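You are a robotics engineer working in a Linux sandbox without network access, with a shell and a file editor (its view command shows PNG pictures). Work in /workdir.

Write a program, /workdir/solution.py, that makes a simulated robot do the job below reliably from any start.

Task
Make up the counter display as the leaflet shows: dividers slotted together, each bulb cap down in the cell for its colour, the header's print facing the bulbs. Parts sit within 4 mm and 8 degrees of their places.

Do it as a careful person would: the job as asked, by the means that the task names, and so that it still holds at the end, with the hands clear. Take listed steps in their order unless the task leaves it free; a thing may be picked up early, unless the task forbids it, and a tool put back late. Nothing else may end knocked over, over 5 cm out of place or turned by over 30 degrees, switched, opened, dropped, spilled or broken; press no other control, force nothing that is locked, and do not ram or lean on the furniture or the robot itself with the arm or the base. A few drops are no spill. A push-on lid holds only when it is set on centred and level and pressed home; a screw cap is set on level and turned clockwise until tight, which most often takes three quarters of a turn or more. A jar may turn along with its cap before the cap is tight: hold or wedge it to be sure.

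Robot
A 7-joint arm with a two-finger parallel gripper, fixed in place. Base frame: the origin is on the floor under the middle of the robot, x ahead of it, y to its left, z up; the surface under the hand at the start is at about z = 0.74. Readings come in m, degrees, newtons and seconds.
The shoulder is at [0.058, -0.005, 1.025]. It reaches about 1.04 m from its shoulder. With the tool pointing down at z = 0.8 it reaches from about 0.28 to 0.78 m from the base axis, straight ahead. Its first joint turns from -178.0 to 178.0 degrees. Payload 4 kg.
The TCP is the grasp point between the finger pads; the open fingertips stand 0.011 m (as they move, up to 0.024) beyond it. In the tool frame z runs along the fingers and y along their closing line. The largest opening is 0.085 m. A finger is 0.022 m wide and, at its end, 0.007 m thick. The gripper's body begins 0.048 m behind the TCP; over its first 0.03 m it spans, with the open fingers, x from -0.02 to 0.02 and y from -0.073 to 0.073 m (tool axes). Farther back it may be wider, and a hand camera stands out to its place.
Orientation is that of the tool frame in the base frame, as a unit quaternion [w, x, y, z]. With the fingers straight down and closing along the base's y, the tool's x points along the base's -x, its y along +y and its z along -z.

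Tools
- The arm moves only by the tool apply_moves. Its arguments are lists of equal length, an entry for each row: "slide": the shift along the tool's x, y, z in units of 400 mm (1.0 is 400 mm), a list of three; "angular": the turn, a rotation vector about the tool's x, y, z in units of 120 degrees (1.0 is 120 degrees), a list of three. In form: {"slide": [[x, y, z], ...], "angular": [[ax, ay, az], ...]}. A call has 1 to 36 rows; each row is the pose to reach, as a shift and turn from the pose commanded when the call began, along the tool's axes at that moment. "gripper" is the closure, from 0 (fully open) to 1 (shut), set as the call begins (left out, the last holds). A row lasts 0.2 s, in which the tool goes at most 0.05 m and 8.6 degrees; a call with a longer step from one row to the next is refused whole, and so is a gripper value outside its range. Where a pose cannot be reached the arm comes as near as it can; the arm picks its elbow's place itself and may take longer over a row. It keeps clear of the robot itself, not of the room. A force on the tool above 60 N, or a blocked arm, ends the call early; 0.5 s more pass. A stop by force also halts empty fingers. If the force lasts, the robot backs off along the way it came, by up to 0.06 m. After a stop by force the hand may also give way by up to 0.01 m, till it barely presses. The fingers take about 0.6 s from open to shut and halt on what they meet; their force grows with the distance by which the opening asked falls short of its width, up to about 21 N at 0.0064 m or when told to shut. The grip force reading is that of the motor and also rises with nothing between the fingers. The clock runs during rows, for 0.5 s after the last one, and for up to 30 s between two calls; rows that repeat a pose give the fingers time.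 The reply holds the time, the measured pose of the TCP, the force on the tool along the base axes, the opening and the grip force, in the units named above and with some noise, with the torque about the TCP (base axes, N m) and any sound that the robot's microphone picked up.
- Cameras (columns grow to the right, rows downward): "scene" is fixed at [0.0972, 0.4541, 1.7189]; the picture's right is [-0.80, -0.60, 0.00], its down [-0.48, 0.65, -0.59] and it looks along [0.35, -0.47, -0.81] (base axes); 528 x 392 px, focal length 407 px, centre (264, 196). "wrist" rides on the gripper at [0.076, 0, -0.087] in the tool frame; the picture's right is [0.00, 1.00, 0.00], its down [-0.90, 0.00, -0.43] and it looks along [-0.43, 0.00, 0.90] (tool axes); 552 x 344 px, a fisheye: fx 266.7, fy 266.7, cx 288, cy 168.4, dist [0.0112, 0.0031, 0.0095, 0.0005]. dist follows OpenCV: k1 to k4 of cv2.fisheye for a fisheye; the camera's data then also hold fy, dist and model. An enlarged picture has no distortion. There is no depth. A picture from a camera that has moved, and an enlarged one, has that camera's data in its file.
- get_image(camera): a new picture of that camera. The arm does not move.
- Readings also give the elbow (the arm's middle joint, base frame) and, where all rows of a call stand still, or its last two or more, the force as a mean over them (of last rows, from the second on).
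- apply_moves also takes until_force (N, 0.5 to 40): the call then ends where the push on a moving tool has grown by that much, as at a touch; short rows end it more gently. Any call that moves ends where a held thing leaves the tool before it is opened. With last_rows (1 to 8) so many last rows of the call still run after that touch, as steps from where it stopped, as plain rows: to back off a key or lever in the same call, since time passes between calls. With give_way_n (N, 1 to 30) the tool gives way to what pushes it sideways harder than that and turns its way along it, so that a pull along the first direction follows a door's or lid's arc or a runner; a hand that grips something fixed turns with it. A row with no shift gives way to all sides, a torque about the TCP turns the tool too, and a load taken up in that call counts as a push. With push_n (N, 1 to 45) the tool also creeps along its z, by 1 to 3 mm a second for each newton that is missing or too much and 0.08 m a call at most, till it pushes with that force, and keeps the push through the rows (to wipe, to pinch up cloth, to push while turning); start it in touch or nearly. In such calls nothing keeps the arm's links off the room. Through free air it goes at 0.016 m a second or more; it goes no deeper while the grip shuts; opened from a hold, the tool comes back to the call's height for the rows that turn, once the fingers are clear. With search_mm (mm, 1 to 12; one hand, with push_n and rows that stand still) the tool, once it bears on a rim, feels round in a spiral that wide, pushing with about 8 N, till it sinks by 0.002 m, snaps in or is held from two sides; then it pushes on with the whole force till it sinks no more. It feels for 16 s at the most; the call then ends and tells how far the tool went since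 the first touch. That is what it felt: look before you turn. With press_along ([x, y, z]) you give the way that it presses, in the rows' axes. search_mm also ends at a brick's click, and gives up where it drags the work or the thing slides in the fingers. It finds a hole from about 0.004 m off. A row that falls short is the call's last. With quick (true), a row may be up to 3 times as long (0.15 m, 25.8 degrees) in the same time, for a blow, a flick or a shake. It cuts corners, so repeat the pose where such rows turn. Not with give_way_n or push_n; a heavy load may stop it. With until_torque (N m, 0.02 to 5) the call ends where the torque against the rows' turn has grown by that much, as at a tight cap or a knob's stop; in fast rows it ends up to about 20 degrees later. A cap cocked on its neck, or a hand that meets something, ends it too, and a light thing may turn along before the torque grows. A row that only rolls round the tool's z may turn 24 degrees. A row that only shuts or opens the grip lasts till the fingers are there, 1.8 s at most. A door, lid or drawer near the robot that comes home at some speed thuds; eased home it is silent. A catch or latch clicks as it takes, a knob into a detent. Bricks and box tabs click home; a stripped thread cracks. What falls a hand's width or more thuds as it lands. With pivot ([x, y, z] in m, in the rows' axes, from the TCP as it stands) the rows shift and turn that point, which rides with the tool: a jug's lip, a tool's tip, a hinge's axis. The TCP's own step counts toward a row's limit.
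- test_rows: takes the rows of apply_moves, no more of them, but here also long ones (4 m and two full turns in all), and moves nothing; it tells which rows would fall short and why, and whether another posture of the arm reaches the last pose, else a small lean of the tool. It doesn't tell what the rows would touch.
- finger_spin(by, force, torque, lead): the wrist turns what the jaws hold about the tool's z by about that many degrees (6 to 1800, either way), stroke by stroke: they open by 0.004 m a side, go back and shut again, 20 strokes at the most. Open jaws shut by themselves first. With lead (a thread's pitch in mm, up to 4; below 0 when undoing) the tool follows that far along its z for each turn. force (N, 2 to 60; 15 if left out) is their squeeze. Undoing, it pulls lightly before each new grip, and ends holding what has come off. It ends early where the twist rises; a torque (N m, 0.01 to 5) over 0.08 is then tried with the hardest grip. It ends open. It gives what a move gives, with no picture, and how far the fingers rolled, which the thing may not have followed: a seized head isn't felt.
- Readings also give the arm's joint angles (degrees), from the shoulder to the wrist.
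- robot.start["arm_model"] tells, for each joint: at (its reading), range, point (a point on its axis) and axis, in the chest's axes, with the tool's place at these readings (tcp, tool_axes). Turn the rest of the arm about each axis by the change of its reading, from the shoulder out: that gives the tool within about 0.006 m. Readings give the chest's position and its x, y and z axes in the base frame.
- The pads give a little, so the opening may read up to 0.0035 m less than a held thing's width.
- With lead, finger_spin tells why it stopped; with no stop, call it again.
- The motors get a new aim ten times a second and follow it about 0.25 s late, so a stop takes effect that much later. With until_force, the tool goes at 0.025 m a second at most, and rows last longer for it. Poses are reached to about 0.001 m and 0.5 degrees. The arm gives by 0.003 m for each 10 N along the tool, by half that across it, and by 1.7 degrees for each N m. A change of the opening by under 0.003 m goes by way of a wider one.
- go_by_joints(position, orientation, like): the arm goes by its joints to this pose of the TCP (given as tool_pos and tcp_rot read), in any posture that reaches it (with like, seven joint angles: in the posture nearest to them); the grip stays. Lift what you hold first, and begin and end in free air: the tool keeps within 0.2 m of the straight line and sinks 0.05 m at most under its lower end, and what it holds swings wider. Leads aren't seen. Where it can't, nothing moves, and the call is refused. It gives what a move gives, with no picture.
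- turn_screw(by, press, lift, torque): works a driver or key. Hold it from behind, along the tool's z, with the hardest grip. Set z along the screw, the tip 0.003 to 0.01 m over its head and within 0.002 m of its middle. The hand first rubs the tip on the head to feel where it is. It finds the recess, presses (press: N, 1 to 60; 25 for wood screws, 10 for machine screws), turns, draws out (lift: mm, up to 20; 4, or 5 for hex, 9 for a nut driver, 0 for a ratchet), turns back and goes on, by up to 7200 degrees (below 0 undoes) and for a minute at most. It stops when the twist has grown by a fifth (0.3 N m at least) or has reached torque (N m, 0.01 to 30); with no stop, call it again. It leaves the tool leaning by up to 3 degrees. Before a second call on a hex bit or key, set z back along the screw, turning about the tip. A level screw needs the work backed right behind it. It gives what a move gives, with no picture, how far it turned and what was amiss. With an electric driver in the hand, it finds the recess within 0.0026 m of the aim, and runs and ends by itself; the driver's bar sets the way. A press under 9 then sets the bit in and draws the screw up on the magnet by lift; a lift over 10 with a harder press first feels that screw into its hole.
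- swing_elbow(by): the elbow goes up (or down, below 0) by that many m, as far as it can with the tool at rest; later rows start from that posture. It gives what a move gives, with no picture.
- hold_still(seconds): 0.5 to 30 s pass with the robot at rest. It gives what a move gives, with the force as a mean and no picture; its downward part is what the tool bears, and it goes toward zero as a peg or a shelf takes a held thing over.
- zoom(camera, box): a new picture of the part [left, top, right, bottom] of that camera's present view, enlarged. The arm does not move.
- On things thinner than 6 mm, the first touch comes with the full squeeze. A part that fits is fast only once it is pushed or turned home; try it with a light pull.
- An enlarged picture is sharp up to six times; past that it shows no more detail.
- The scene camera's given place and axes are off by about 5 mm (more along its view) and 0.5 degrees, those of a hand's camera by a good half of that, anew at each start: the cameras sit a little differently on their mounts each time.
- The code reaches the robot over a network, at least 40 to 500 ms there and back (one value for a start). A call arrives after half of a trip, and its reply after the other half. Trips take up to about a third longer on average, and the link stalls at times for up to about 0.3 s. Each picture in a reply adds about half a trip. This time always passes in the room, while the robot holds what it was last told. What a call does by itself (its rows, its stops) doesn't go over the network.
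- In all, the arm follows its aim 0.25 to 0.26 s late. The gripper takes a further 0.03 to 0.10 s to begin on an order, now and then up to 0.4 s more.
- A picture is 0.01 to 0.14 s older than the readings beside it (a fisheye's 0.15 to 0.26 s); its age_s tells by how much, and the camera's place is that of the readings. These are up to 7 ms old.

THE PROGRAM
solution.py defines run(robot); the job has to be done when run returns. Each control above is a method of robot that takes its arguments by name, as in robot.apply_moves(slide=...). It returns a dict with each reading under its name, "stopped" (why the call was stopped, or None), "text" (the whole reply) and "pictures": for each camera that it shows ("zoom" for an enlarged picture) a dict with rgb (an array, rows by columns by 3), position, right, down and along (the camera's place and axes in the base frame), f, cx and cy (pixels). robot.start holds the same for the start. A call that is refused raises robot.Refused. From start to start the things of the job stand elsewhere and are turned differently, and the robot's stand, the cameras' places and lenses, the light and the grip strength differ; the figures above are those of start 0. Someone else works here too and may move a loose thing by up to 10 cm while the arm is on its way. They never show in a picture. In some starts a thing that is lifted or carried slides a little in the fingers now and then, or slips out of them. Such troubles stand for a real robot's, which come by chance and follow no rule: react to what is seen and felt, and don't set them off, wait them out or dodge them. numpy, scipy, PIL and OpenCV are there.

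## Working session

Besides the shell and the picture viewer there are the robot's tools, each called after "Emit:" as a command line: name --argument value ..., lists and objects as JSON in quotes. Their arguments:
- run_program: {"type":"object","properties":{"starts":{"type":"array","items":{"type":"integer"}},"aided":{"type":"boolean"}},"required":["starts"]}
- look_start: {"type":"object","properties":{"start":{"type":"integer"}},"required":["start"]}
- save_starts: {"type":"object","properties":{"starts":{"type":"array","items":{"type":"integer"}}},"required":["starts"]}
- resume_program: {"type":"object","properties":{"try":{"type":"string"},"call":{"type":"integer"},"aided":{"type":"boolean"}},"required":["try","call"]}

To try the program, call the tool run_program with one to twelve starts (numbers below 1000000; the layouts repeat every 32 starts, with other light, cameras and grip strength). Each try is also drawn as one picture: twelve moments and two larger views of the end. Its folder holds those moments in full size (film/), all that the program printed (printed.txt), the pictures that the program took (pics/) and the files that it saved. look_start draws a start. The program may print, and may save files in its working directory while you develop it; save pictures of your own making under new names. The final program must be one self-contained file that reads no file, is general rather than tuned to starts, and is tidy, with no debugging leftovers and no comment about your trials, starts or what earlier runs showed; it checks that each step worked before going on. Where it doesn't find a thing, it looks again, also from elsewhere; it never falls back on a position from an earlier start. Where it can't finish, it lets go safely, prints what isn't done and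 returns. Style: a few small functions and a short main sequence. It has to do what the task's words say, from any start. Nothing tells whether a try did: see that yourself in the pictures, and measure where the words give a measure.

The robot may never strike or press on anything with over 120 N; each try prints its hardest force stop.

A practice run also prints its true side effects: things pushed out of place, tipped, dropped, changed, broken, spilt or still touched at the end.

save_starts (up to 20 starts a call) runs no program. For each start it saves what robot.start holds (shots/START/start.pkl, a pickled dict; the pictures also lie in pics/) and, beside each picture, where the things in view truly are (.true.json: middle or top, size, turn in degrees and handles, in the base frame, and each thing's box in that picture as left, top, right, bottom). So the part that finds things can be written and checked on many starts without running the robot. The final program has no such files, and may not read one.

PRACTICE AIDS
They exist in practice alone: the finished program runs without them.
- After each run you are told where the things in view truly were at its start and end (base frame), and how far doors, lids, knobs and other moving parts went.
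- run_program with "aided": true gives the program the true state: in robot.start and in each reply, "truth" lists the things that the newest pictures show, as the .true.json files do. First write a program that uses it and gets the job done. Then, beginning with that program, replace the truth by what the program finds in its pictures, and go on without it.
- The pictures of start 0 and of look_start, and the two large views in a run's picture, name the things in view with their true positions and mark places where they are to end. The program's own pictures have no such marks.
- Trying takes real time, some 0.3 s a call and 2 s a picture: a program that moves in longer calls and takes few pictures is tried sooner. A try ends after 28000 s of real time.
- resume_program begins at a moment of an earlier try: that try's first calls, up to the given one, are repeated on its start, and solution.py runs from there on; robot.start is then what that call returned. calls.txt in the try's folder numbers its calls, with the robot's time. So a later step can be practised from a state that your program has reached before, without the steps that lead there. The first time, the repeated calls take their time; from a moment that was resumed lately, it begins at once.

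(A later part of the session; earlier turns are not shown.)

```bash
cd /workdir && cat src/d_find.py
```

```text
# ---------------------------------------------------------------- finding things

TRAY_OUTLINE = np.concatenate([strokes(box(-TRAY_SIDE, TRAY_SIDE, TRAY_FRONT, TRAY_BACK, RIM), 24)] + [
    strokes((cell + ring(HOLE_RADIUS / np.cos(np.pi / 12), 12) + FLOOR * UP)[::-1], 1) for cell in CELLS])
TRAY_OUTLINE[48:72, :, 2] = BACK_RIM
OUTLINE_PART = np.repeat(range(5), [24, 24, 24, 24, 12 * len(CELLS)])  # front, right, back and left rim, holes
END_BLUR = 0.001  # how much shorter a card looks at each end, for its cut corners
LIMB = 0.7  # pixels by which a globe's shaded rim makes it look smaller
NECK, CAP, BESIDE_CAP = (np.array([(0, y, -z) for y in across for z in down]) / 1000 for across, down in (
    (range(-9, 10, 3), (24, 26)), (range(-12, 13, 2), range(31, 44, 2)), ((-16, 16), range(25, 50, 2))))


def search_tray(view, centre, half, yaws, step, filled=0):
    """Finds the tray by its outline and, while no cell is filled, by its holes."""
    face, around, outline = (box(-x, x, -y, y) for x, y in ((0.124, 0.093), (0.145, 0.114), (0.131, 0.1)))
    holes = (view.pale(), FLOOR, face, [face], [cell + ring(HOLE_RADIUS, 12) for cell in CELLS])
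    layers = [(1 - view.table() if filled else view.pale(), RIM, around, [outline], [])]
    return search(view, layers + ([] if filled else [holes, holes]), centre, half, yaws, step)


def search_rack(view, slots, centre, half, yaws, step):
    """Finds the rack by the dividers that are still in the given slots."""
    strips = [box(-CARD_SIZE[RACK_SLOTS[y]][0] / 2, CARD_SIZE[RACK_SLOTS[y]][0] / 2, y - 0.004, y + 0.004)
              for y in slots]
    extent = box(-0.14, 0.14, min(slots) - 0.025, max(slots) + 0.025)
    return search(view, [(view.tan(), RACK_FOOT + 0.022, extent, strips, [])], centre, half, yaws, step)


def print_share(view, header):
    """How much of the header's face shows the print's blue, if it stands so."""
    face = np.stack(np.meshgrid(np.arange(-0.115, 0.12, 0.01), 0, np.arange(-0.104, 0, 0.01)), -1)[0]
    return sample(view.tinted(235, 30, 0.15, 0.08), view.pixels(placed(header, face))).mean()


def search_header(view, centre, yaws):
    """Finds the rack by the header's white top edge."""
    y = max(RACK_SLOTS)
    edge = (view.pale(), RACK_FOOT + CARD_SIZE["header"][2], box(-0.135, 0.135, -0.008, 0.008),
            [box(-0.122, 0.122, -0.001, 0.001)], [])
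    return [(score, pose @ shift(y=-y)) for score, pose in search(view, [edge], centre, 0.13, yaws, 0.0015)]


def search_strip(view, kind, centre, half, yaws):
    """Finds a divider that lies on its face, on the table or higher up. Returns (contrast, pose of its middle)."""
    x, _, y = np.divide(CARD_SIZE[kind], 2)
    found = [(score, shift(z=z) @ pose) for z in TABLE + np.array([0.002, 0.018, 0.034, 0.05]) for score, pose in search(
        view, [(view.tan(0.13), z, box(-x - 0.02, x + 0.02, -y - 0.005, y + 0.005), [box(-x, x, -y, y)], [])],
        centre, half, yaws, 0.002)]
    return max(found, key=lambda entry: entry[0], default=(0, None))


def clear_strokes(view, tray, filled):
    """The strokes of the tray's outline to go by: not the holes of filled cells, nor the rim of a pale wall
    that is seen from outside."""
    x, y, _ = placed(inv(tray), view.origin)
    walls = [True, x < TRAY_SIDE, y < TRAY_BACK and filled < len(CELLS), x > -TRAY_SIDE]
    return np.r_[np.repeat(walls, 24), np.repeat(np.arange(len(CELLS)) >= filled, 12)]


def fit_tray(views, tray, mount, filled=0, slack=0.0, reaches=(6, 3, 2)):
    """Refines the tray's pose and, given slack, the camera's mount. The pose is None unless the holes and
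    each wall's rim were found where the pictures should show them."""
    chosen = [clear_strokes(view, tray, filled) for view in views]

    def model(x):
        outline = placed(tray @ standing(*x[:3]), TRAY_OUTLINE)
        return [view.remount(mount + x[3:]).pixels(outline[some]) for view, some in zip(views, chosen)]

    spread = np.r_[0.01, 0.01, 5, np.repeat([0.004, 0.4], 3) * slack]
    x, found = fit([view.pale() * view.uncovered() for view in views], model, spread, reaches)
    shown = np.concatenate([np.isfinite(sample(view.uncovered(), marks)).all(1) & view.shows(marks[:, 0])
                            for view, marks in zip(views, model(x))])
    parts = np.concatenate([OUTLINE_PART[some] for some in chosen])
    hits, seen = np.bincount(parts, found & shown), np.bincount(parts, shown)
    trace('   tray fit', x[:3], hits, seen) #DEV
    sure = hits.sum() > 30 and (hits > 0.4 * seen - 3).all()
    return tray @ standing(*x[:3]) if sure else None, mount + x[3:]


def colour_gains(views, tray):
    """Gains that give the empty tray's floor its true tint, from the parts of it that are not overexposed."""
    floor = np.stack(np.meshgrid(np.linspace(-0.12, 0.12, 61), np.linspace(-0.09, 0.09, 46), FLOOR), -1)[:, :, 0]
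    colours = np.concatenate([sample(view.rgb, view.pixels(placed(tray, floor))).reshape(-1, 3) for view in views])
    colours = colours[colours.max(1) < 0.97] + 1e-3
    return TRAY_TINT / np.median(colours / colours[:, 1:2], 0)


def fit_card(view, kind, card, spread=(0.01, 3)):
    """Refines a card's place across its length, and its yaw, by its top edge; None if the edge is not there."""
    length, thickness, _ = CARD_SIZE[kind]
    sides = strokes(box(-length / 2, length / 2, -thickness / 2, thickness / 2), 40).reshape(4, 40, 2, 3)
    across = placed(inv(card), view.origin)[1]
    outline = np.concatenate([sides[i] for i, sign in ((0, -1), (2, 1)) if kind == "header" or sign * across < 0.012])
    x, found = fit([view.card_tone(kind)], lambda x: [view.pixels(placed(card @ standing(0, *x), outline))],
                   np.array(spread), (12, 5, 2))
    shown = view.shows(view.pixels(placed(card @ standing(0, *x), outline[:, 0])), 2, FINGER_ROW - 5)
    trace('   card fit', x, found.sum(), shown.sum()) #DEV
    return card @ standing(0, *x) if found.sum() > max(8, 0.42 * shown.sum()) else None


def fit_ends(view, kind, card):
    """Refines a card's place along its length by where its edge stops; None if neither end stands out."""
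    length, _, height = CARD_SIZE[kind]
    image, offsets, found = view.card_tone(kind), np.arange(-0.045, 0.045, 0.00025), []
    for sign in (1, -1):
        beyond = sign * placed(inv(card), view.origin)[0] > length / 2
        line = np.outer(length / 2 + offsets, sign * X) - (height - CHAMFER if beyond else CHAMFER) * UP
        pixels = view.pixels(placed(card, line))
        shown = view.shows(pixels, 2, FINGER_ROW - 2)
        if shown.sum() < 60 or (beyond and kind == "header"):
            continue
        tones, places = sample(image, pixels[None, shown])[0], offsets[shown]
        inside, outside = np.median(tones[:30]), 0.0
        for _ in range(2):
            excess = np.minimum(tones, inside) - (inside + outside) / 2
            end = places[np.cumsum(np.minimum(excess, 2 * excess)).argmax()]
            outside = np.interp(end + 0.003, places, tones)
        trace('   end', sign, beyond, round(end * 1000, 1), inside, outside) #DEV
        if inside > 0.1 and outside < 0.4 * inside and places[20] < end < places[-1] - 0.003:
            found.append(sign * (end + END_BLUR))
    return card @ shift(np.mean(found)) if found and np.ptp(found) < 0.005 else None


def fit_strip(view, kind, strip):
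    """Refines a lying divider's pose and turns it so that y points to its top edge. One that leans on something
    looks narrower. None unless both long edges and the notches were found."""
    length, _, height = CARD_SIZE[kind]
    image, outline = view.card_tone(kind), strokes(box(-length / 2, length / 2, -height / 2, height / 2), 24)

    def model(x):
        return [view.pixels(placed(strip @ shift(*x[:3]) @ turn((0, *x[3:5])), outline * (1, 1 + x[5], 1)))]

    x, found = fit([image], model, np.array([0.01, 0.01, 0.02, 3, 3, 0.04]), (12, 5, 2))
    strip = strip @ shift(*x[:3]) @ turn((0, *x[3:5]))
    near_notch = np.stack(np.meshgrid(np.arange(-0.007, 0.0071, 0.0005), np.arange(0.003, 0.0101, 0.001), 0), -1)[:, :, 0]
    dips = [sum(np.ptp(sample(image, view.pixels(placed(strip, near_notch * (1, side, 1) + notch * X))).mean(0))
                for notch in NOTCHES[kind]) for side in (1, -1)]
    trace('   strip fit', x, found.reshape(4, -1).mean(1), dips) #DEV
    edges = found.reshape(4, -1)[::2].mean(1)
    if not (edges.min() > 0.65 and -0.5 < x[5] < 0.2 and max(dips) > max(0.12, 4 * min(dips))):
        return None
    return strip if (dips[0] > dips[1]) == (kind == "long divider") else strip @ turn(UP, 180)


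def read_plan(view):
    """The colours of the leaflet's plan, row by row from the back, and the leaflet's pose; None if not seen."""
    colours, spots = [], []
    for colour, hue in HUES.items():
        mask = view.tinted(*hue, 0.35, 0.3).astype(np.uint8)
        _, _, stats, centres = cv2.connectedComponentsWithStats(mask, connectivity=4)
        for (_, _, width, height, area), centre in zip(stats[1:], centres[1:]):
            if 20 < area < 900 and area > 0.55 * width * height:
                colours.append(colour)
                spots.append(centre)
    spots = np.reshape(spots, (-1, 2))
    plan = placed(shift(z=PLAN_HEIGHT) @ turn(X, 90 - LEAFLET_LEAN), np.array(CELLS) / CELL * PLAN_PITCH)
    for left, right in itertools.permutations(view.at_height(spots, plan[0, 2]), 2):
        leaflet = standing(*(left + right)[:2] / 2, bearing(right - left)) @ shift(y=-plan[0, 1])
        if abs(norm(right - left) - 3 * PLAN_PITCH) < 0.005 and placed(inv(leaflet), SHOULDER)[1] < 0:
            expected = view.pixels(placed(leaflet, plan))
            misses = norm(expected[:, None] - spots, axis=-1)
            reading = [colours[i] for i in misses.argmin(1)]
            if misses.min(1).max() < 0.22 * norm(expected[1] - expected[0]):
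                return reading, leaflet
    return None


def fit_globe(view, colour, centre, spread=(0.01, 0.01, 0.03)):
    """Refines a globe's place by its outline. Also tells which share of the outline was found."""
    def model(x):
        sight = centre + x - view.origin
        right = unit(np.cross(view.axes[1], sight))
        radius = GLOBE - LIMB * norm(sight) / view.picture["f"]
        circle = strokes(ring(radius, 48), 1) @ np.array([right, np.cross(right, unit(sight)), sight])
        return [view.pixels(view.origin + circle + sight * np.sqrt(1 - (GLOBE / norm(sight)) ** 2))]

    size = GLOBE / norm(centre - view.origin) * view.picture["f"]
    x, found = fit([view.rgb @ np.float32(CONTRASTS[colour])], model, np.array(spread), (size / 2.5, size / 6, 2))
    return centre + x, found.mean()


def spot_bulbs(view):
    """The bulbs that a picture from the hand shows, as (colour, middle of the globe)."""
    step, bulbs = 0.003, []
    for colour, hue in HUES.items():
        plan, places = view.from_above(view.tinted(*hue), view.origin, 0.45, TABLE + 0.04, step)
        inner, outer = (cv2.GaussianBlur(plan, (0, 0), sigma / step) for sigma in (0.013, 0.035))
        score = inner - outer
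        for place in places[(score > 0.2) & (score == cv2.dilate(score, np.ones((11, 11))))]:
            centre, found = fit_globe(view, colour, place)
            if found > 0.6 and 0.01 < centre[2] - TABLE < 0.085 and all(norm(centre - c) > GLOBE for _, c in bulbs):
                bulbs.append((colour, centre))
    return bulbs


def find_cap(view, colour, centre, tilt):
    """The pose that fits best for a bulb with this tilt, and how well these show past the globe: its colour on
    the neck, less that beside the cap; the cap; the table beside the cap."""
    poses = np.array([shift(*centre) @ turn(UP, heading) @ turn(Y, -tilt) for heading in range(360)])

    def share(image, part):
        points = np.array([placed(pose, part) for pose in poses])
        shown = norm(np.cross(unit(points - view.origin), centre - view.origin), axis=-1) > GLOBE + 0.001
        return (sample(image, view.pixels(points)) * shown).sum(1) / np.maximum(shown.sum(1), 10)

    tint, table = view.tinted(*HUES[colour]), view.table()
    shares = np.c_[share(tint, NECK) - share(tint, BESIDE_CAP), share(1 - table, CAP), share(table, BESIDE_CAP)]
    best = shares.sum(1).argmax()
    return poses[best], shares[best]


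def fit_bulb(view, colour, centre):
    """A bulb's pose and tilt from a close look. It lies, leans, or stands on the table or in the stock's pad."""
    centre, _ = fit_globe(view, colour, centre)
    pixel = view.pixels(centre)
    if centre[2] < TABLE + GLOBE + 0.008:
        return find_cap(view, colour, view.at_height(pixel, TABLE + GLOBE), LYING)[0], LYING
    on_table = sample(view.table(), view.pixels(centre * [1, 1, 0] + FLOOR * UP + ring(0.028, 36))[None]).mean() > 0.05
    for tilt in (LYING, LEANING):
        pose, (neck, cap, beside) = find_cap(view, colour, centre, tilt)
        trace('   cap', tilt, round(centre[2], 4), on_table, neck.round(2), cap.round(2), beside.round(2)) #DEV
        if neck > 0.5 or (on_table and cap + beside > 1.8):
            return shift(z=0.003) @ pose, LEANING
    feet = [TABLE] if on_table else [SEAT, FLOOR]
    return shift(*view.at_height(pixel, STEM + min(feet, key=lambda z: abs(z + STEM - centre[2])))), 0


def globe_miss(view, colour, centre):
    """How far a globe is from where it is expected, across the line of sight; None if it is not there."""
    seen, found = fit_globe(view, colour, centre, (0.005, 0.005, 0.005))
    sight = unit(seen - view.origin)
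    trace('   globe', found) #DEV
    return view.origin + sight * (sight @ (centre - view.origin)) - centre if found > 0.35 else None
```

```bash
cd /workdir && cat src/e_job.py src/f_put.py
```

```text
# ---------------------------------------------------------------- what is known of the bench

class Bench:
    """Where the things stand, as last seen."""

    def __init__(self, arm):
        self.arm = arm
        self.tray = self.rack = self.leaflet = self.plan = None
        self.slots, self.loose, self.seated, self.filled = list(RACK_SLOTS), [], [], 0

    def card(self, slot):
        return self.rack @ in_rack(slot)

    def bulbs(self, colour):
        """The loose bulbs of a colour, the handiest first. Those printed on the leaflet do not count."""
        centres = [centre for c, centre in self.loose if c == colour and norm(centre - SHOULDER) < 0.9
                   and clearance(centre[None], self.arm.keep_off) > 0]
        return sorted(centres, key=lambda centre: norm((centre - self.tray[:3, 3])[:2]) - 20 * centre[2])

    def forget(self, centre):
        self.loose = [entry for entry in self.loose if norm((entry[1] - centre)[:2]) > 1.2 * GLOBE]

    def obstacles(self, but=None, walls=True, margin=0.005):
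        """What the hand must keep off, each with a margin, but for the card of the given slot."""
        solids = [solid(shift(z=TABLE), (-2, -2, -1), (2, 2, 0.4 * margin)), *self.arm.keep_off]
        solids += [card_solid(RACK_SLOTS[slot], self.card(slot), margin) for slot in self.slots if slot != but]
        solids += [solid(shift(*centre), (0, 0, -STEM), (0, 0, 0), GLOBE + 0.004) for _, centre in self.loose]
        solids += [(self.tray @ pose, half, rounding) for pose, half, rounding in self.seated]
        if walls:
            solids += [solid(self.tray, (x0, y0, 0), (x1, y1, top), 0.6 * margin) for x0, x1, y0, y1, top in TRAY_PARTS]
        return solids

    def note_bulbs(self, view):
        """Updates the loose bulbs: those that the view shows, and those that it should show but does not."""
        seen, kept = spot_bulbs(view), []
        for colour, centre in self.loose:
            pixel, sight = view.pixels(centre), unit(centre - view.origin)
            again = any(colour == c and norm(np.cross(sight, other - view.origin)) < GLOBE for c, other in seen)
            gone = view.shows(pixel, 5) and sample(view.table(), pixel[None, None])[0, 0] > 0.5
            if not again and not gone:
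                kept.append((colour, centre))
        self.loose = kept + [(colour, at_rest(view, centre)) for colour, centre in seen]
        for cell in CELLS[:self.filled]:
            self.forget(placed(self.tray, cell))


def in_rack(slot):
    return shift(0, slot, RACK_FOOT + CARD_SIZE[RACK_SLOTS[slot]][2])


def card_solid(kind, card, margin):
    length, thickness, height = CARD_SIZE[kind]
    return solid(card, (-length / 2, -thickness / 2, -height), (length / 2, thickness / 2, 0), margin)


def at_rest(view, centre):
    """Moves a globe along its line of sight to the height of a standing or a lying bulb, if it is near that."""
    z = min(TABLE + STEM, TABLE + GLOBE, key=lambda z: abs(z - centre[2]))
    return view.at_height(view.pixels(centre), z) if abs(z - centre[2]) < 0.02 else centre


def crowding(points, solids):
    """A cost for coming too near the obstacles."""
    gap = clearance(points, solids)
    return np.inf if gap < -0.004 else 8000 * max(0.0, 0.002 - gap)


def look_at(arm, target, distance, angle=None, slant=0):
    """A picture of the target from above; unless told otherwise, the wrist turns as little as it can."""
    arm.travel(viewpoint(target, distance, np.clip(arm.joints[6] + 180, 30, 330) if angle is None else angle, slant))
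    return arm.look()


def look_along(arm, pose, distance):
    """A picture from above in which the pose's x axis runs from side to side."""
    angle = (bearing(pose[:3, 0]) - bearing(pose[:3, 3] - SHOULDER) - 90) % 180
    angles = [a for a in (angle, angle + 180) if 20 < a < 340]
    return look_at(arm, pose[:3, 3], distance, min(angles, key=lambda a: abs(a - arm.joints[6] - 180)))


def overviews(arm):
    """Pictures of the whole bench: the first one, then new ones with the arm out of the way on either side."""
    yield View(arm.robot.start["pictures"]["scene"])
    for azimuth in (-40, 70):
        arm.travel(from_polar(azimuth, 0.38, 1.08, azimuth + 180, 0, 0, 0))
        yield View(arm.robot.get_image(camera="scene")["pictures"]["scene"])


def survey(bench):
    """Finds the tray. The pad that holds spare bulbs looks much like it, so the one nearer the rack is tried first."""
    arm, middle = bench.arm, (0.35, 0.15)
    for scene in overviews(arm):
        rack = search_rack(scene, bench.slots[:-1], middle, 0.7, np.arange(0, 360, 4), 0.004)[0][1]
        guesses = [pose for score, pose in search_tray(scene, middle, 0.6, np.arange(0, 180, 4), 0.004) if score > 0.18]
        for guess in sorted(guesses, key=lambda pose: norm((pose - rack)[:2, 3])):
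            view = look_at(arm, placed(guess, FLOOR * UP), 0.33)
            found = search_tray(view, guess[:2, 3], 0.15, np.arange(0, 180, 3), 0.003)
            for (_, pose), flip in itertools.product(found, (0, 180)):
                bench.tray, _ = fit_tray([view], pose @ turn(UP, flip), arm.mount, slack=1.0)
                if bench.tray is not None and calibrate(bench):
                    return
    raise Unfinished("the tray was not found")


def find_rack(bench):
    """Finds the full rack by its dividers, and which way round it stands by the header's print."""
    slots, header = bench.slots[:-1], in_rack(max(RACK_SLOTS))
    for angle, scene in zip((None, 90, 270), overviews(bench.arm)):
        guess = search_rack(scene, slots, bench.tray[:2, 3], 0.45, np.arange(0, 360, 4), 0.004)[0][1]
        view = look_at(bench.arm, placed(guess, RACK_FOOT * UP), 0.38, angle)
        for score, rack in search_rack(view, slots, guess[:2, 3], 0.18, np.arange(0, 360, 2), 0.003)[:1]:
            bench.rack = max(rack, rack @ turn(UP, 180), key=lambda rack: print_share(view, rack @ header))
            trace('RACK', score, print_share(view, bench.rack @ header), bench.rack[:2, 3], bearing(bench.rack[:, 0])) #DEV
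            if score > 0.3 and print_share(view, bench.rack @ header) > 0.2:
                return
    raise Unfinished("the rack was not found")


def calibrate(bench):
    """Works out, from four looks at the tray, where it stands, and the mount and the cast of the hand's camera."""
    arm, middle = bench.arm, placed(bench.tray, FLOOR * UP)
    aside = turn(UP, bearing(middle - SHOULDER))[:3, 1]
    shots = [(315, 0.30, 0.0, 18), (225, 0.26, 0.06, 0), (135, 0.28, -0.06, -10), (45, 0.30, 0.0, 18)]
    views = [look_at(arm, middle + off * aside, distance, angle, slant)
             for angle, distance, off, slant in (shots if arm.joints[6] > 0 else shots[::-1])]
    tray, mount = fit_tray(views, bench.tray, arm.mount, slack=1.0, reaches=(9, 4, 2, 2))
    if tray is not None:
        bench.tray, arm.mount, arm.gains = tray, mount, colour_gains(views, tray)
        trace('TRAY', tray[:2, 3], bearing(tray[:, 0]), mount, arm.gains) #DEV
        for view in views:
            bench.note_bulbs(View(view.picture, mount, arm.gains))
    return tray is not None


def find_tray(bench):
    """Looks for the tray from above, around where it last stood."""
    yaws = bearing(bench.tray[:, 0]) + np.arange(-45, 46, 2)
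    for distance, angle in ((0.36, None), (0.42, 90), (0.42, 270)):
        view = look_at(bench.arm, placed(bench.tray, FLOOR * UP), distance, angle)
        for _, guess in search_tray(view, bench.tray[:2, 3], 0.14, yaws, 0.003, bench.filled):
            tray, _ = fit_tray([view], guess, bench.arm.mount, bench.filled, reaches=(9, 4, 2))
            if tray is not None:
                bench.tray = tray
                return
    raise Unfinished("the tray was not found again")


def read_leaflet(bench):
    """Reads the plan of colours, looking beyond the tray in one direction after another."""
    offset = placed(bench.tray, FLOOR * UP) - SHOULDER
    for azimuth, slant in itertools.product((-12, -28, 5, 25), (25, 15)):
        target = SHOULDER + placed(turn(UP, azimuth), offset + 0.2 * unit(offset * [1, 1, 0]))
        found = read_plan(look_at(bench.arm, target, 0.38 - slant / 800, 25 if bench.arm.joints[6] < 0 else 335, slant))
        if found:
            bench.plan, leaflet = found
            face = leaflet @ shift(z=PLAN_HEIGHT) @ turn(X, -LEAFLET_LEAN)
            bench.arm.keep_off = [solid(face, (-0.342, 0, -0.045), (0.078, 0.15, 0.257), 0.008)]
            trace('PLAN', ''.join(c[0] for c in bench.plan)) #DEV
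            return
    raise Unfinished("the leaflet's plan was not found")


def find_bulbs(bench, colour):
    """Looks over the table, first on the side away from the rack, until a bulb of the colour is known."""
    start = bearing(bench.tray[:3, 3] - SHOULDER)
    way = np.sign(wrap(start - bearing(bench.rack[:3, 3] - SHOULDER)))
    for radius, azimuth in itertools.product((0.52, 0.36, 0.66), (35, 65, 10, 90, -20, -50)):
        if bench.bulbs(colour):
            return bench.bulbs(colour)
        target = SHOULDER + placed(turn(UP, start + way * azimuth), (radius, 0, TABLE + STEM - SHOULDER[2]))
        if clearance(target[None], bench.arm.keep_off) > 0.05:
            bench.note_bulbs(look_at(bench.arm, target, 0.36, 90 if bench.arm.joints[6] < 0 else 270))
        trace('BULBS', [(c[0], p.round(3).tolist()) for c, p in bench.loose]) #DEV
    raise Unfinished(f"no {colour} bulb was found")


# ---------------------------------------------------------------- putting a thing into the tray

EASY_REACH = 0.48


def aim(bench, seat, held, outline, measure):
    """Carries the thing in the hand over its seat in the tray's frame and looks at both. held is its pose in
    the tool frame, and is returned as refined by measure(view, pose)."""
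    arm = bench.arm
    for _ in range(3):
        arm.load = placed(held, outline)
        arm.travel(shift(z=HOVER - placed(seat, outline)[:, 2].min()) @ bench.tray @ seat @ inv(held))
        view = arm.look()
        tray, seen = fit_tray([view], bench.tray, arm.mount, bench.filled)[0], measure(view, view.tool @ held)
        trace('   held', None if seen is None else (inv(held) @ inv(view.tool) @ seen)[:3, 3], 'tray', None if tray is None else (inv(bench.tray) @ tray)[:2, 3]) #DEV
        DEV.held(view.tool, held, seen) #DEV
        held = held if seen is None else inv(view.tool) @ seen
        if tray is not None:
            bench.tray = tray
            break
        find_tray(bench)
    return held


def put(bench, seat, held, outline, entry, measure):
    """Lowers the thing in the hand to its seat; entry is how far above it the thing may first touch.
    True once it is down, with the hand still shut."""
    arm = bench.arm
    for width in (4, 5, 7, 9):
        held = aim(bench, seat, held, outline, measure)
        down = bench.tray @ seat @ inv(held)
        if arm.feel(shift(z=entry + 0.004) @ down):
            arm.trim(shift(z=entry + 0.004) @ down)
            arm.feel(shift(z=-entry - 0.008) @ arm.pose, 5.0, 0.003)
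        trace('   short of seat', arm.measured[2, 3] - down[2, 3]) #DEV
        for options in ({}, {"search_mm": width}):
            if 0.005 < arm.measured[2, 3] - down[2, 3] < entry:
                arm.press(**options)
                trace('NOTE pressed', len(options), round((arm.measured[2, 3] - down[2, 3]) * 1000)) #DEV
        if arm.measured[2, 3] - down[2, 3] < 0.005:
            return True
        arm.line(shift(z=0.015) @ arm.pose)
    return False


def free_spot(arm):
    """Looks for a roomy place on the table that is easy to reach: near the hand, else farther to either side."""
    step, spots = 0.005, []
    for azimuth in bearing(arm.pose[:3, 3] - SHOULDER) + np.array([0, -25, 25]):
        target = SHOULDER + placed(turn(UP, azimuth), (EASY_REACH, 0, TABLE - SHOULDER[2]))
        view = look_at(arm, target, 0.4)
        bare, places = view.from_above(view.table(), target, 0.3, TABLE, step)
        room = step * cv2.distanceTransform(np.pad(bare > 0.5, 1).astype(np.uint8), cv2.DIST_L2, 5)[1:-1, 1:-1]
        merit = np.minimum(room, 0.09) - 2.5 * (norm((places - SHOULDER)[..., :2], axis=-1) - EASY_REACH) ** 2
        spots.append((merit.max(), places.reshape(-1, 3)[merit.argmax()]))
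        trace('NOTE free spot', spots[-1], room.ravel()[merit.argmax()]) #DEV
        if merit.max() > 0.055:
            break
    return max(spots, key=lambda entry: entry[0])[1]


def put_aside(arm):
    """Lowers the thing in the hand onto a free part of the table, and lets go."""
    carried = turn(UP, -bearing(arm.pose[:3, 3] - SHOULDER)) @ shift(*-arm.pose[:3, 3]) @ arm.pose
    spot = free_spot(arm)
    pose = turn(UP, bearing(spot - SHOULDER)) @ carried
    arm.travel(shift(*spot + (0.07 - placed(pose, arm.load)[:, 2].min()) * UP) @ pose)
    arm.feel(shift(*spot + 0.025 * UP) @ pose, 6.0)
    let_go(arm, arm.opening + 0.015)


def let_go(arm, width):
    """Opens a little and draws the fingers out."""
    arm.load = arm.load[:0]
    arm.grip(width)
    arm.line(shift(z=0.02) @ arm.pose @ shift(z=-0.03))
```

```bash
cd /workdir && cat src/h_bulbs.py src/h_stray.py src/z_main.py
```

```text
# ---------------------------------------------------------------- bulbs

BULB_GAP, DEEP, SHALLOW = 0.064, 0.008, -0.003  # the opening, and how far the fingertips go past the globe's middle
ANY_YAW = range(0, 360, 15)
ACROSS, ASKEW = ([yaw for yaw in ANY_YAW if abs(wrap(2 * yaw)) <= 2 * limit] for limit in (15, 45))
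BULB_OUTLINE = np.r_[ring(GLOBE, 8), ring(CAP_RADIUS, 4) - STEM * UP]


def plan_bulb_grip(bench, view, bulb, cell, yaws, depth=DEEP):
    """Chooses how to hold a bulb: (tool in the bulb's frame, its seat), or None. The hand is pitched to reach
    far, and to take a lying bulb so that it can be turned upright."""
    at_bulb, at_tray = bench.obstacles(), bench.obstacles(walls=False)
    wide, narrow, now = hand_outline(BULB_GAP), hand_outline(2 * GLOBE + 0.005), bench.arm.joints[6] + 180
    cluttered = 1 - view.table()

    def poses(yaw, pitch, corner):
        grip = turn(UP, yaw) @ turn(Y, pitch) @ DOWN @ shift(z=depth - tips(2 * GLOBE))
        return grip, shift(*cell + (SEAT + STEM) * UP) @ turn(UP, corner - yaw)

    def costs(yaw, pitch, corner):
        yield pitch ** 2 / 60
        grip, seat = poses(yaw, pitch, corner)
        pick, down = bulb @ grip, bench.tray @ seat @ grip
        yield 110 * (1 + pick[2, 2])
        yield max(strain(pick), strain(pick @ shift(z=-0.06)), strain(shift(z=0.03) @ pick))
        yield max(strain(down), strain(shift(z=HOVER - SEAT) @ down))
        yield (abs(twist(pick) - now) + abs(twist(pick) - twist(down))) / 30
        hand = placed(pick, wide)
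        yield crowding(hand, at_bulb)
        yield crowding(placed(shift(z=0.005) @ down, narrow), at_tray)
        low = hand[hand[:, 2] < FLOOR + 0.003]
        yield 2 * sample(cluttered, view.pixels(low)[None]).sum() if len(low) else 0

    best = cheapest(itertools.product(yaws, range(-56, 57, 4), (45, 135, 225, 315)), costs)
    return best and poses(*best)


def measure_bulb(view, colour, bulb):
    """Finds how far a held bulb has sunk in the fingers."""
    miss, sight = globe_miss(view, colour, bulb[:3, 3]), unit(bulb[:3, 3] - view.origin)
    return None if miss is None else shift(z=miss[2] / (1.1 - sight[2] ** 2)) @ bulb


def lift_bulb(arm, colour, bulb, grip, doubt):
    """Grips and lifts a bulb that must be within doubt of its pose. Returns its pose in the tool frame, or None."""
    arm.travel(bulb @ grip @ shift(z=-0.06), BULB_GAP)
    miss = globe_miss(arm.look(), colour, bulb[:3, 3])
    DEV.bulb(bulb, miss) #DEV
    if miss is None or norm(miss) > doubt:
        return None
    bulb = shift(*0.6 * miss[:2]) @ bulb
    if arm.feel(bulb @ grip) and 0.038 < arm.grip(0) < 0.05:
        held = inv(arm.measured) @ bulb
        arm.load = placed(held, BULB_OUTLINE)
        if arm.line(shift(z=0.03) @ arm.pose, 0.012):
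            return held
    let_go(arm, BULB_GAP)
    return None


def seat_bulb(bench, colour, seat, held):
    """Puts the bulb in the hand into its cell. True if it stays there once it is let go."""
    arm = bench.arm
    if not put(bench, seat, held, BULB_OUTLINE, FLOOR - SEAT, lambda view, bulb: measure_bulb(view, colour, bulb)):
        put_aside(arm)
        return False
    centre = placed(arm.measured, held[:3, 3]) * [1, 1, 0] + (SEAT + STEM) * UP
    let_go(arm, 2 * GLOBE + 0.005)
    miss = globe_miss(arm.look(), colour, centre)
    trace('   seated miss', None if miss is None else (miss * 1000).round(1)) #DEV
    return miss is not None and norm(miss) < 0.0035


def bring_bulb(bench, colour, centre, cell, second_try):
    """One try at bringing the bulb last seen at the centre to the cell. A bulb that cannot be turned upright
    from where it rests is first laid somewhere better. False if the hand has not lifted it."""
    view = look_at(bench.arm, centre, 0.22)
    bench.forget(centre)
    bench.note_bulbs(view)
    near = [other for other in bench.bulbs(colour) if norm((other - centre)[:2]) < 0.04]
    if not near:
        return False
    bulb, tilt = fit_bulb(view, colour, near[0])
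    bench.forget(bulb[:3, 3])
    awkward = tilt == LEANING or (tilt == LYING and second_try)
    direct = not awkward and plan_bulb_grip(bench, view, bulb, cell, ACROSS if tilt else ANY_YAW)
    if not direct:
        bulb = shift(*bulb[:3, 3]) @ turn(UP, bearing(bulb[:3, 0]))
    plan = direct or plan_bulb_grip(bench, view, bulb, cell, *((ASKEW, SHALLOW) if tilt == LYING else (ACROSS, DEEP)))
    held = plan and lift_bulb(bench.arm, colour, bulb, plan[0], 0.003 if direct else 0.008)
    if held is None:
        bench.loose.append((colour, bulb[:3, 3]))
        return False
    if not direct:
        put_aside(bench.arm)
    elif seat_bulb(bench, colour, plan[1], held):
        bench.seated.append(solid(plan[1], (0, 0, -STEM), (0, 0, 0), GLOBE))
        bench.filled += 1
    return True


def set_bulb(bench, colour):
    """Fills the next cell with a bulb of the colour."""
    arm, index, misses = bench.arm, bench.filled, 0
    for _ in range(10):
        known = find_bulbs(bench, colour)
        try:
            handled = bring_bulb(bench, colour, known[misses // 2 % len(known)], CELLS[index], misses % 2)
        except Slipped:
            trace('NOTE bulb slipped') #DEV
            handled = True
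            let_go(arm, BULB_GAP)
        if bench.filled > index:
            return
        misses = 0 if handled else misses + 1
        if handled:
            bench.note_bulbs(look_at(arm, arm.pose[:3, 3] * [1, 1, 0] + (TABLE + GLOBE) * UP, 0.3))
    raise Unfinished(f"a {colour} bulb could not be put into its cell")


# ---------------------------------------------------------------- a divider that has fallen over

EDGE_GAP = 0.031


def measure_strip(arm, kind, guess):
    """The pose of a lying divider from a close look, or None."""
    view = look_along(arm, guess, 0.23)
    score, strip = search_strip(view, kind, guess[:2, 3], 0.04, bearing(guess[:, 0]) + np.arange(-15, 16))
    strip = fit_strip(view, kind, strip) if score > 0.45 else None
    DEV.strip(score, strip, kind) #DEV
    return strip


def find_stray(bench, slot):
    """Looks under the hand, at the rack and at the tray for a divider that lies on its face."""
    arm, kind, looked = bench.arm, RACK_SLOTS[slot], []
    card = bench.card(slot)
    below = shift(*(arm.pose - card)[:2, 3]) @ card
    for place in (below, card, between(card, bench.tray @ shift(z=RIM), 0.5), bench.tray @ shift(z=RIM)):
        if all(norm((place - other)[:2, 3]) > 0.1 for other in looked):
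            looked.append(place)
            score, guess = search_strip(look_along(arm, place, 0.34), kind, place[:2, 3], 0.14, np.arange(0, 180, 2))
            trace('   stray', score, guess[:3, 3] if score else '') #DEV
            strip = measure_strip(arm, kind, guess) if score > 0.42 else None
            if strip is not None:
                return strip
    return None


def on_edge(strip):
    """The pose that a lying divider would have if it were stood up on its bottom edge."""
    height = CARD_SIZE["long divider"][2]
    return strip @ shift(0, -height / 2, height)


def rests(kind):
    """Places in the tray's frame where a divider can lie with room under it: from the front wall to the
    back wall, or across the long dividers."""
    slope = np.degrees(np.arctan2(BACK_RIM - RIM, TRAY_BACK - TRAY_FRONT)) if kind == "long divider" else 0
    offsets = (0.004,) if slope else (-0.008, -0.02)
    return [shift(x, y, (RIM + BACK_RIM) / 2) @ turn(X, slope) @ turn(UP, yaw)
            for x in (0.04, 0.09) for y in offsets for yaw in (90, 270)]


def plan_edge_grip(bench, slot, strip, seat):
    """Chooses how to hold a lying divider between its edges: (tool in its frame, the hand's lean across it, where
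    to lay it), or None. Only the fingertips may brush against the next card in the rack."""
    kind, hand, solids = RACK_SLOTS[slot], hand_outline(EDGE_GAP), bench.obstacles(slot)
    (length, _, height), body = CARD_SIZE[kind], hand[hand[:, 2] < tips(EDGE_GAP) - 0.02]
    bare = [solid(bench.rack, (-0.075, -0.1, 0), (0.075, 0.14, RACK_TOP), 0.003)] + bench.obstacles(slot, margin=0.0)[1:]
    places = [rest for rest in rests(kind) if plan_card_grip(bench, slot, on_edge(bench.tray @ rest), seat, "lying")]
    trace('   places', len(places)) #DEV

    def grip(offset, pitch, roll, side):
        room = placed(strip, offset * X)[2] - TABLE - np.sin(np.radians(np.abs([pitch, roll]))) @ (0.011, 0.024)
        return shift(offset, 0, -min(0.013, room)) @ turn(Y, pitch) @ turn(UP, side) @ DOWN @ shift(z=-tips(height))

    def reaching(pose):
        return max(strain(pose), strain(pose @ shift(z=-0.04)), strain(shift(z=0.04) @ pose))

    @functools.cache
    def picking(offset, pitch, roll, side):
        pick = strip @ turn(X, roll) @ grip(offset, pitch, roll, side)
        cost = reaching(pick) + crowding(placed(pick, hand), bare)
        return cost if cost == np.inf else cost + crowding(
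            np.r_[placed(pick, body), placed(pick @ shift(z=-0.03), body)], solids[1:])

    def costs(offset, pitch, roll, side, index):
        on_table = placed(strip, offset * X)[2] < TABLE + 0.008
        yield 100 * abs(offset) + (5 * (abs(pitch) + abs(roll)) if on_table else 0.5 * abs(pitch) + (roll - 12) ** 2 / 15)
        yield picking(offset, pitch, roll, side)
        down = bench.tray @ places[index] @ grip(offset, pitch, roll, side)
        yield reaching(down)
        yield crowding(placed(down, hand), solids)

    offsets = np.linspace(-1, 1, 17) * (length / 2 - 0.003)
    best = cheapest(itertools.product(offsets, range(-40, 41, 8), range(-12, 29, 4), (0, 180), range(len(places))), costs)
    return best and (grip(*best[:4]), turn(X, best[2]), places[best[4]])


def lay_on_tray(bench, slot, strip, seat):
    """Lifts a lying divider by its edges and lays it across the tray. Returns its pose there, or None.
    One that has flipped round between the pads is let go at a slant, so that it falls flat."""
    arm, (length, _, height) = bench.arm, CARD_SIZE[RACK_SLOTS[slot]]
    plan = plan_edge_grip(bench, slot, strip, seat)
    if plan is None:
        raise Unfinished(f"a fallen {RACK_SLOTS[slot]} is out of reach")
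    (grip, lean, rest), outline = plan, strokes(box(-length / 2, length / 2, -height / 2, height / 2), 8)[:, 0]
    pick = strip @ lean @ grip
    arm.travel(pick @ shift(z=-0.04), EDGE_GAP)
    arm.trim(pick @ shift(z=-0.04), np.zeros(3))
    arm.feel(shift(*(arm.pose - arm.measured)[:2, 3]) @ pick, 3.0, 0.003)
    trace('NOTE edge grip off', (arm.measured - pick)[:3, 3]) #DEV
    if not 0.0012 < arm.grip(0) < 1.15 * height:
        let_go(arm, EDGE_GAP)
        return None
    held = inv(shift(z=min(0.003, (arm.measured - pick)[2, 3])) @ grip)
    arm.load = placed(held, outline)
    arm.line(shift(z=0.035) @ arm.pose, 0.008)
    aim(bench, rest, held, outline, lambda view, strip: None)
    arm.feel(shift(z=-0.004) @ bench.tray @ rest @ inv(held), 3.0)
    if arm.opening < height / 2:
        trace('NOTE flipped') #DEV
        arm.line(shift(z=0.004) @ arm.pose @ held @ turn(X, 30) @ inv(held))
    let_go(arm, EDGE_GAP + 0.004)
    return bench.tray @ rest


def stand_up(arm, card, lean, grip):
    """Squeezes a divider that lies on the tray, with the hand leaning so that its edges slide round, then turns
    it upright. The upper finger keeps still meanwhile, as a stop for the bottom edge. False if something is in the way."""
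    hinge, astride = shift(z=PINCHES["lying"][1]), card @ lean @ ASTRIDE @ grip
    arm.travel(astride @ shift(z=-0.045), EDGE_GAP)
    if not arm.feel(astride):
        let_go(arm, EDGE_GAP)
        return False
    arm.trim(astride, np.zeros(3))
    for width in (0.018, 0.0135, 0.009, 0.005):
        arm.grip(width)
        hand = shift(0, width / 2, ASTRIDE[2, 3]) @ grip
        arm.line(card @ lean @ hand)
    return arm.glide([card @ inv(hinge) @ turn(turn_of(lean), share) @ hinge @ hand for share in np.linspace(1, 0, 10)])


def take_stray(bench, slot, strip, seat):
    """Takes a lying divider by way of the tray, where a finger can get under it. Returns as take_card does."""
    arm, kind = bench.arm, RACK_SLOTS[slot]
    rest = lay_on_tray(bench, slot, strip, seat)
    strip = None if rest is None else measure_strip(arm, kind, rest)
    if strip is None:
        return None
    card = on_edge(rest @ standing(*placed(inv(rest), strip[:3, 3])[:2], bearing((inv(rest) @ strip)[:, 0])))
    plan = plan_card_grip(bench, slot, card, seat, "lying")
    if plan is None:
        return None
    grip, lean, place = plan
    lifted = stand_up(arm, card, lean, grip) and lift_card(arm, kind, card @ grip, inv(grip))
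    return (place, inv(grip)) if lifted else None


# ---------------------------------------------------------------- the job

def make_up_display(bench):
    survey(bench)
    read_leaflet(bench)
    find_rack(bench)
    top = FLOOR + CARD_SIZE["long divider"][2]
    for slot, y in ((0.042, CELL / 2), (0.084, -CELL / 2)):
        set_card(bench, slot, shift(0, y, top))
    for slot, x in ((0.0, -CELL), (-0.042, 0), (-0.084, CELL)):
        set_card(bench, slot, shift(x, 0, top) @ turn(UP, 90))
    for colour in bench.plan:
        set_bulb(bench, colour)
    set_card(bench, max(RACK_SLOTS), shift(0, HEADER_SLOT, SEAT + CARD_SIZE["header"][2]))


def withdraw(arm):
    """Sets down what the hand still holds and raises the hand clear of everything."""
    with contextlib.suppress(Unfinished, Slipped):
        if len(arm.load):
            put_aside(arm)
    with contextlib.suppress(Unfinished):
        look_at(arm, arm.pose[:3, 3] * [1, 1, 0] + TABLE * UP, 0.4)


def run(robot):
    bench = Bench(Arm(robot))
    try:
        make_up_display(bench)
    except (Unfinished, Slipped, robot.Refused) as trouble:
        left = [RACK_SLOTS[slot] for slot in bench.slots] + ["bulb"] * (len(CELLS) - bench.filled)
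        print(f"Not finished: {trouble}. Not in place:", ", ".join(f"{left.count(k)} x {k}" for k in sorted(set(left))))
        withdraw(bench.arm)
```

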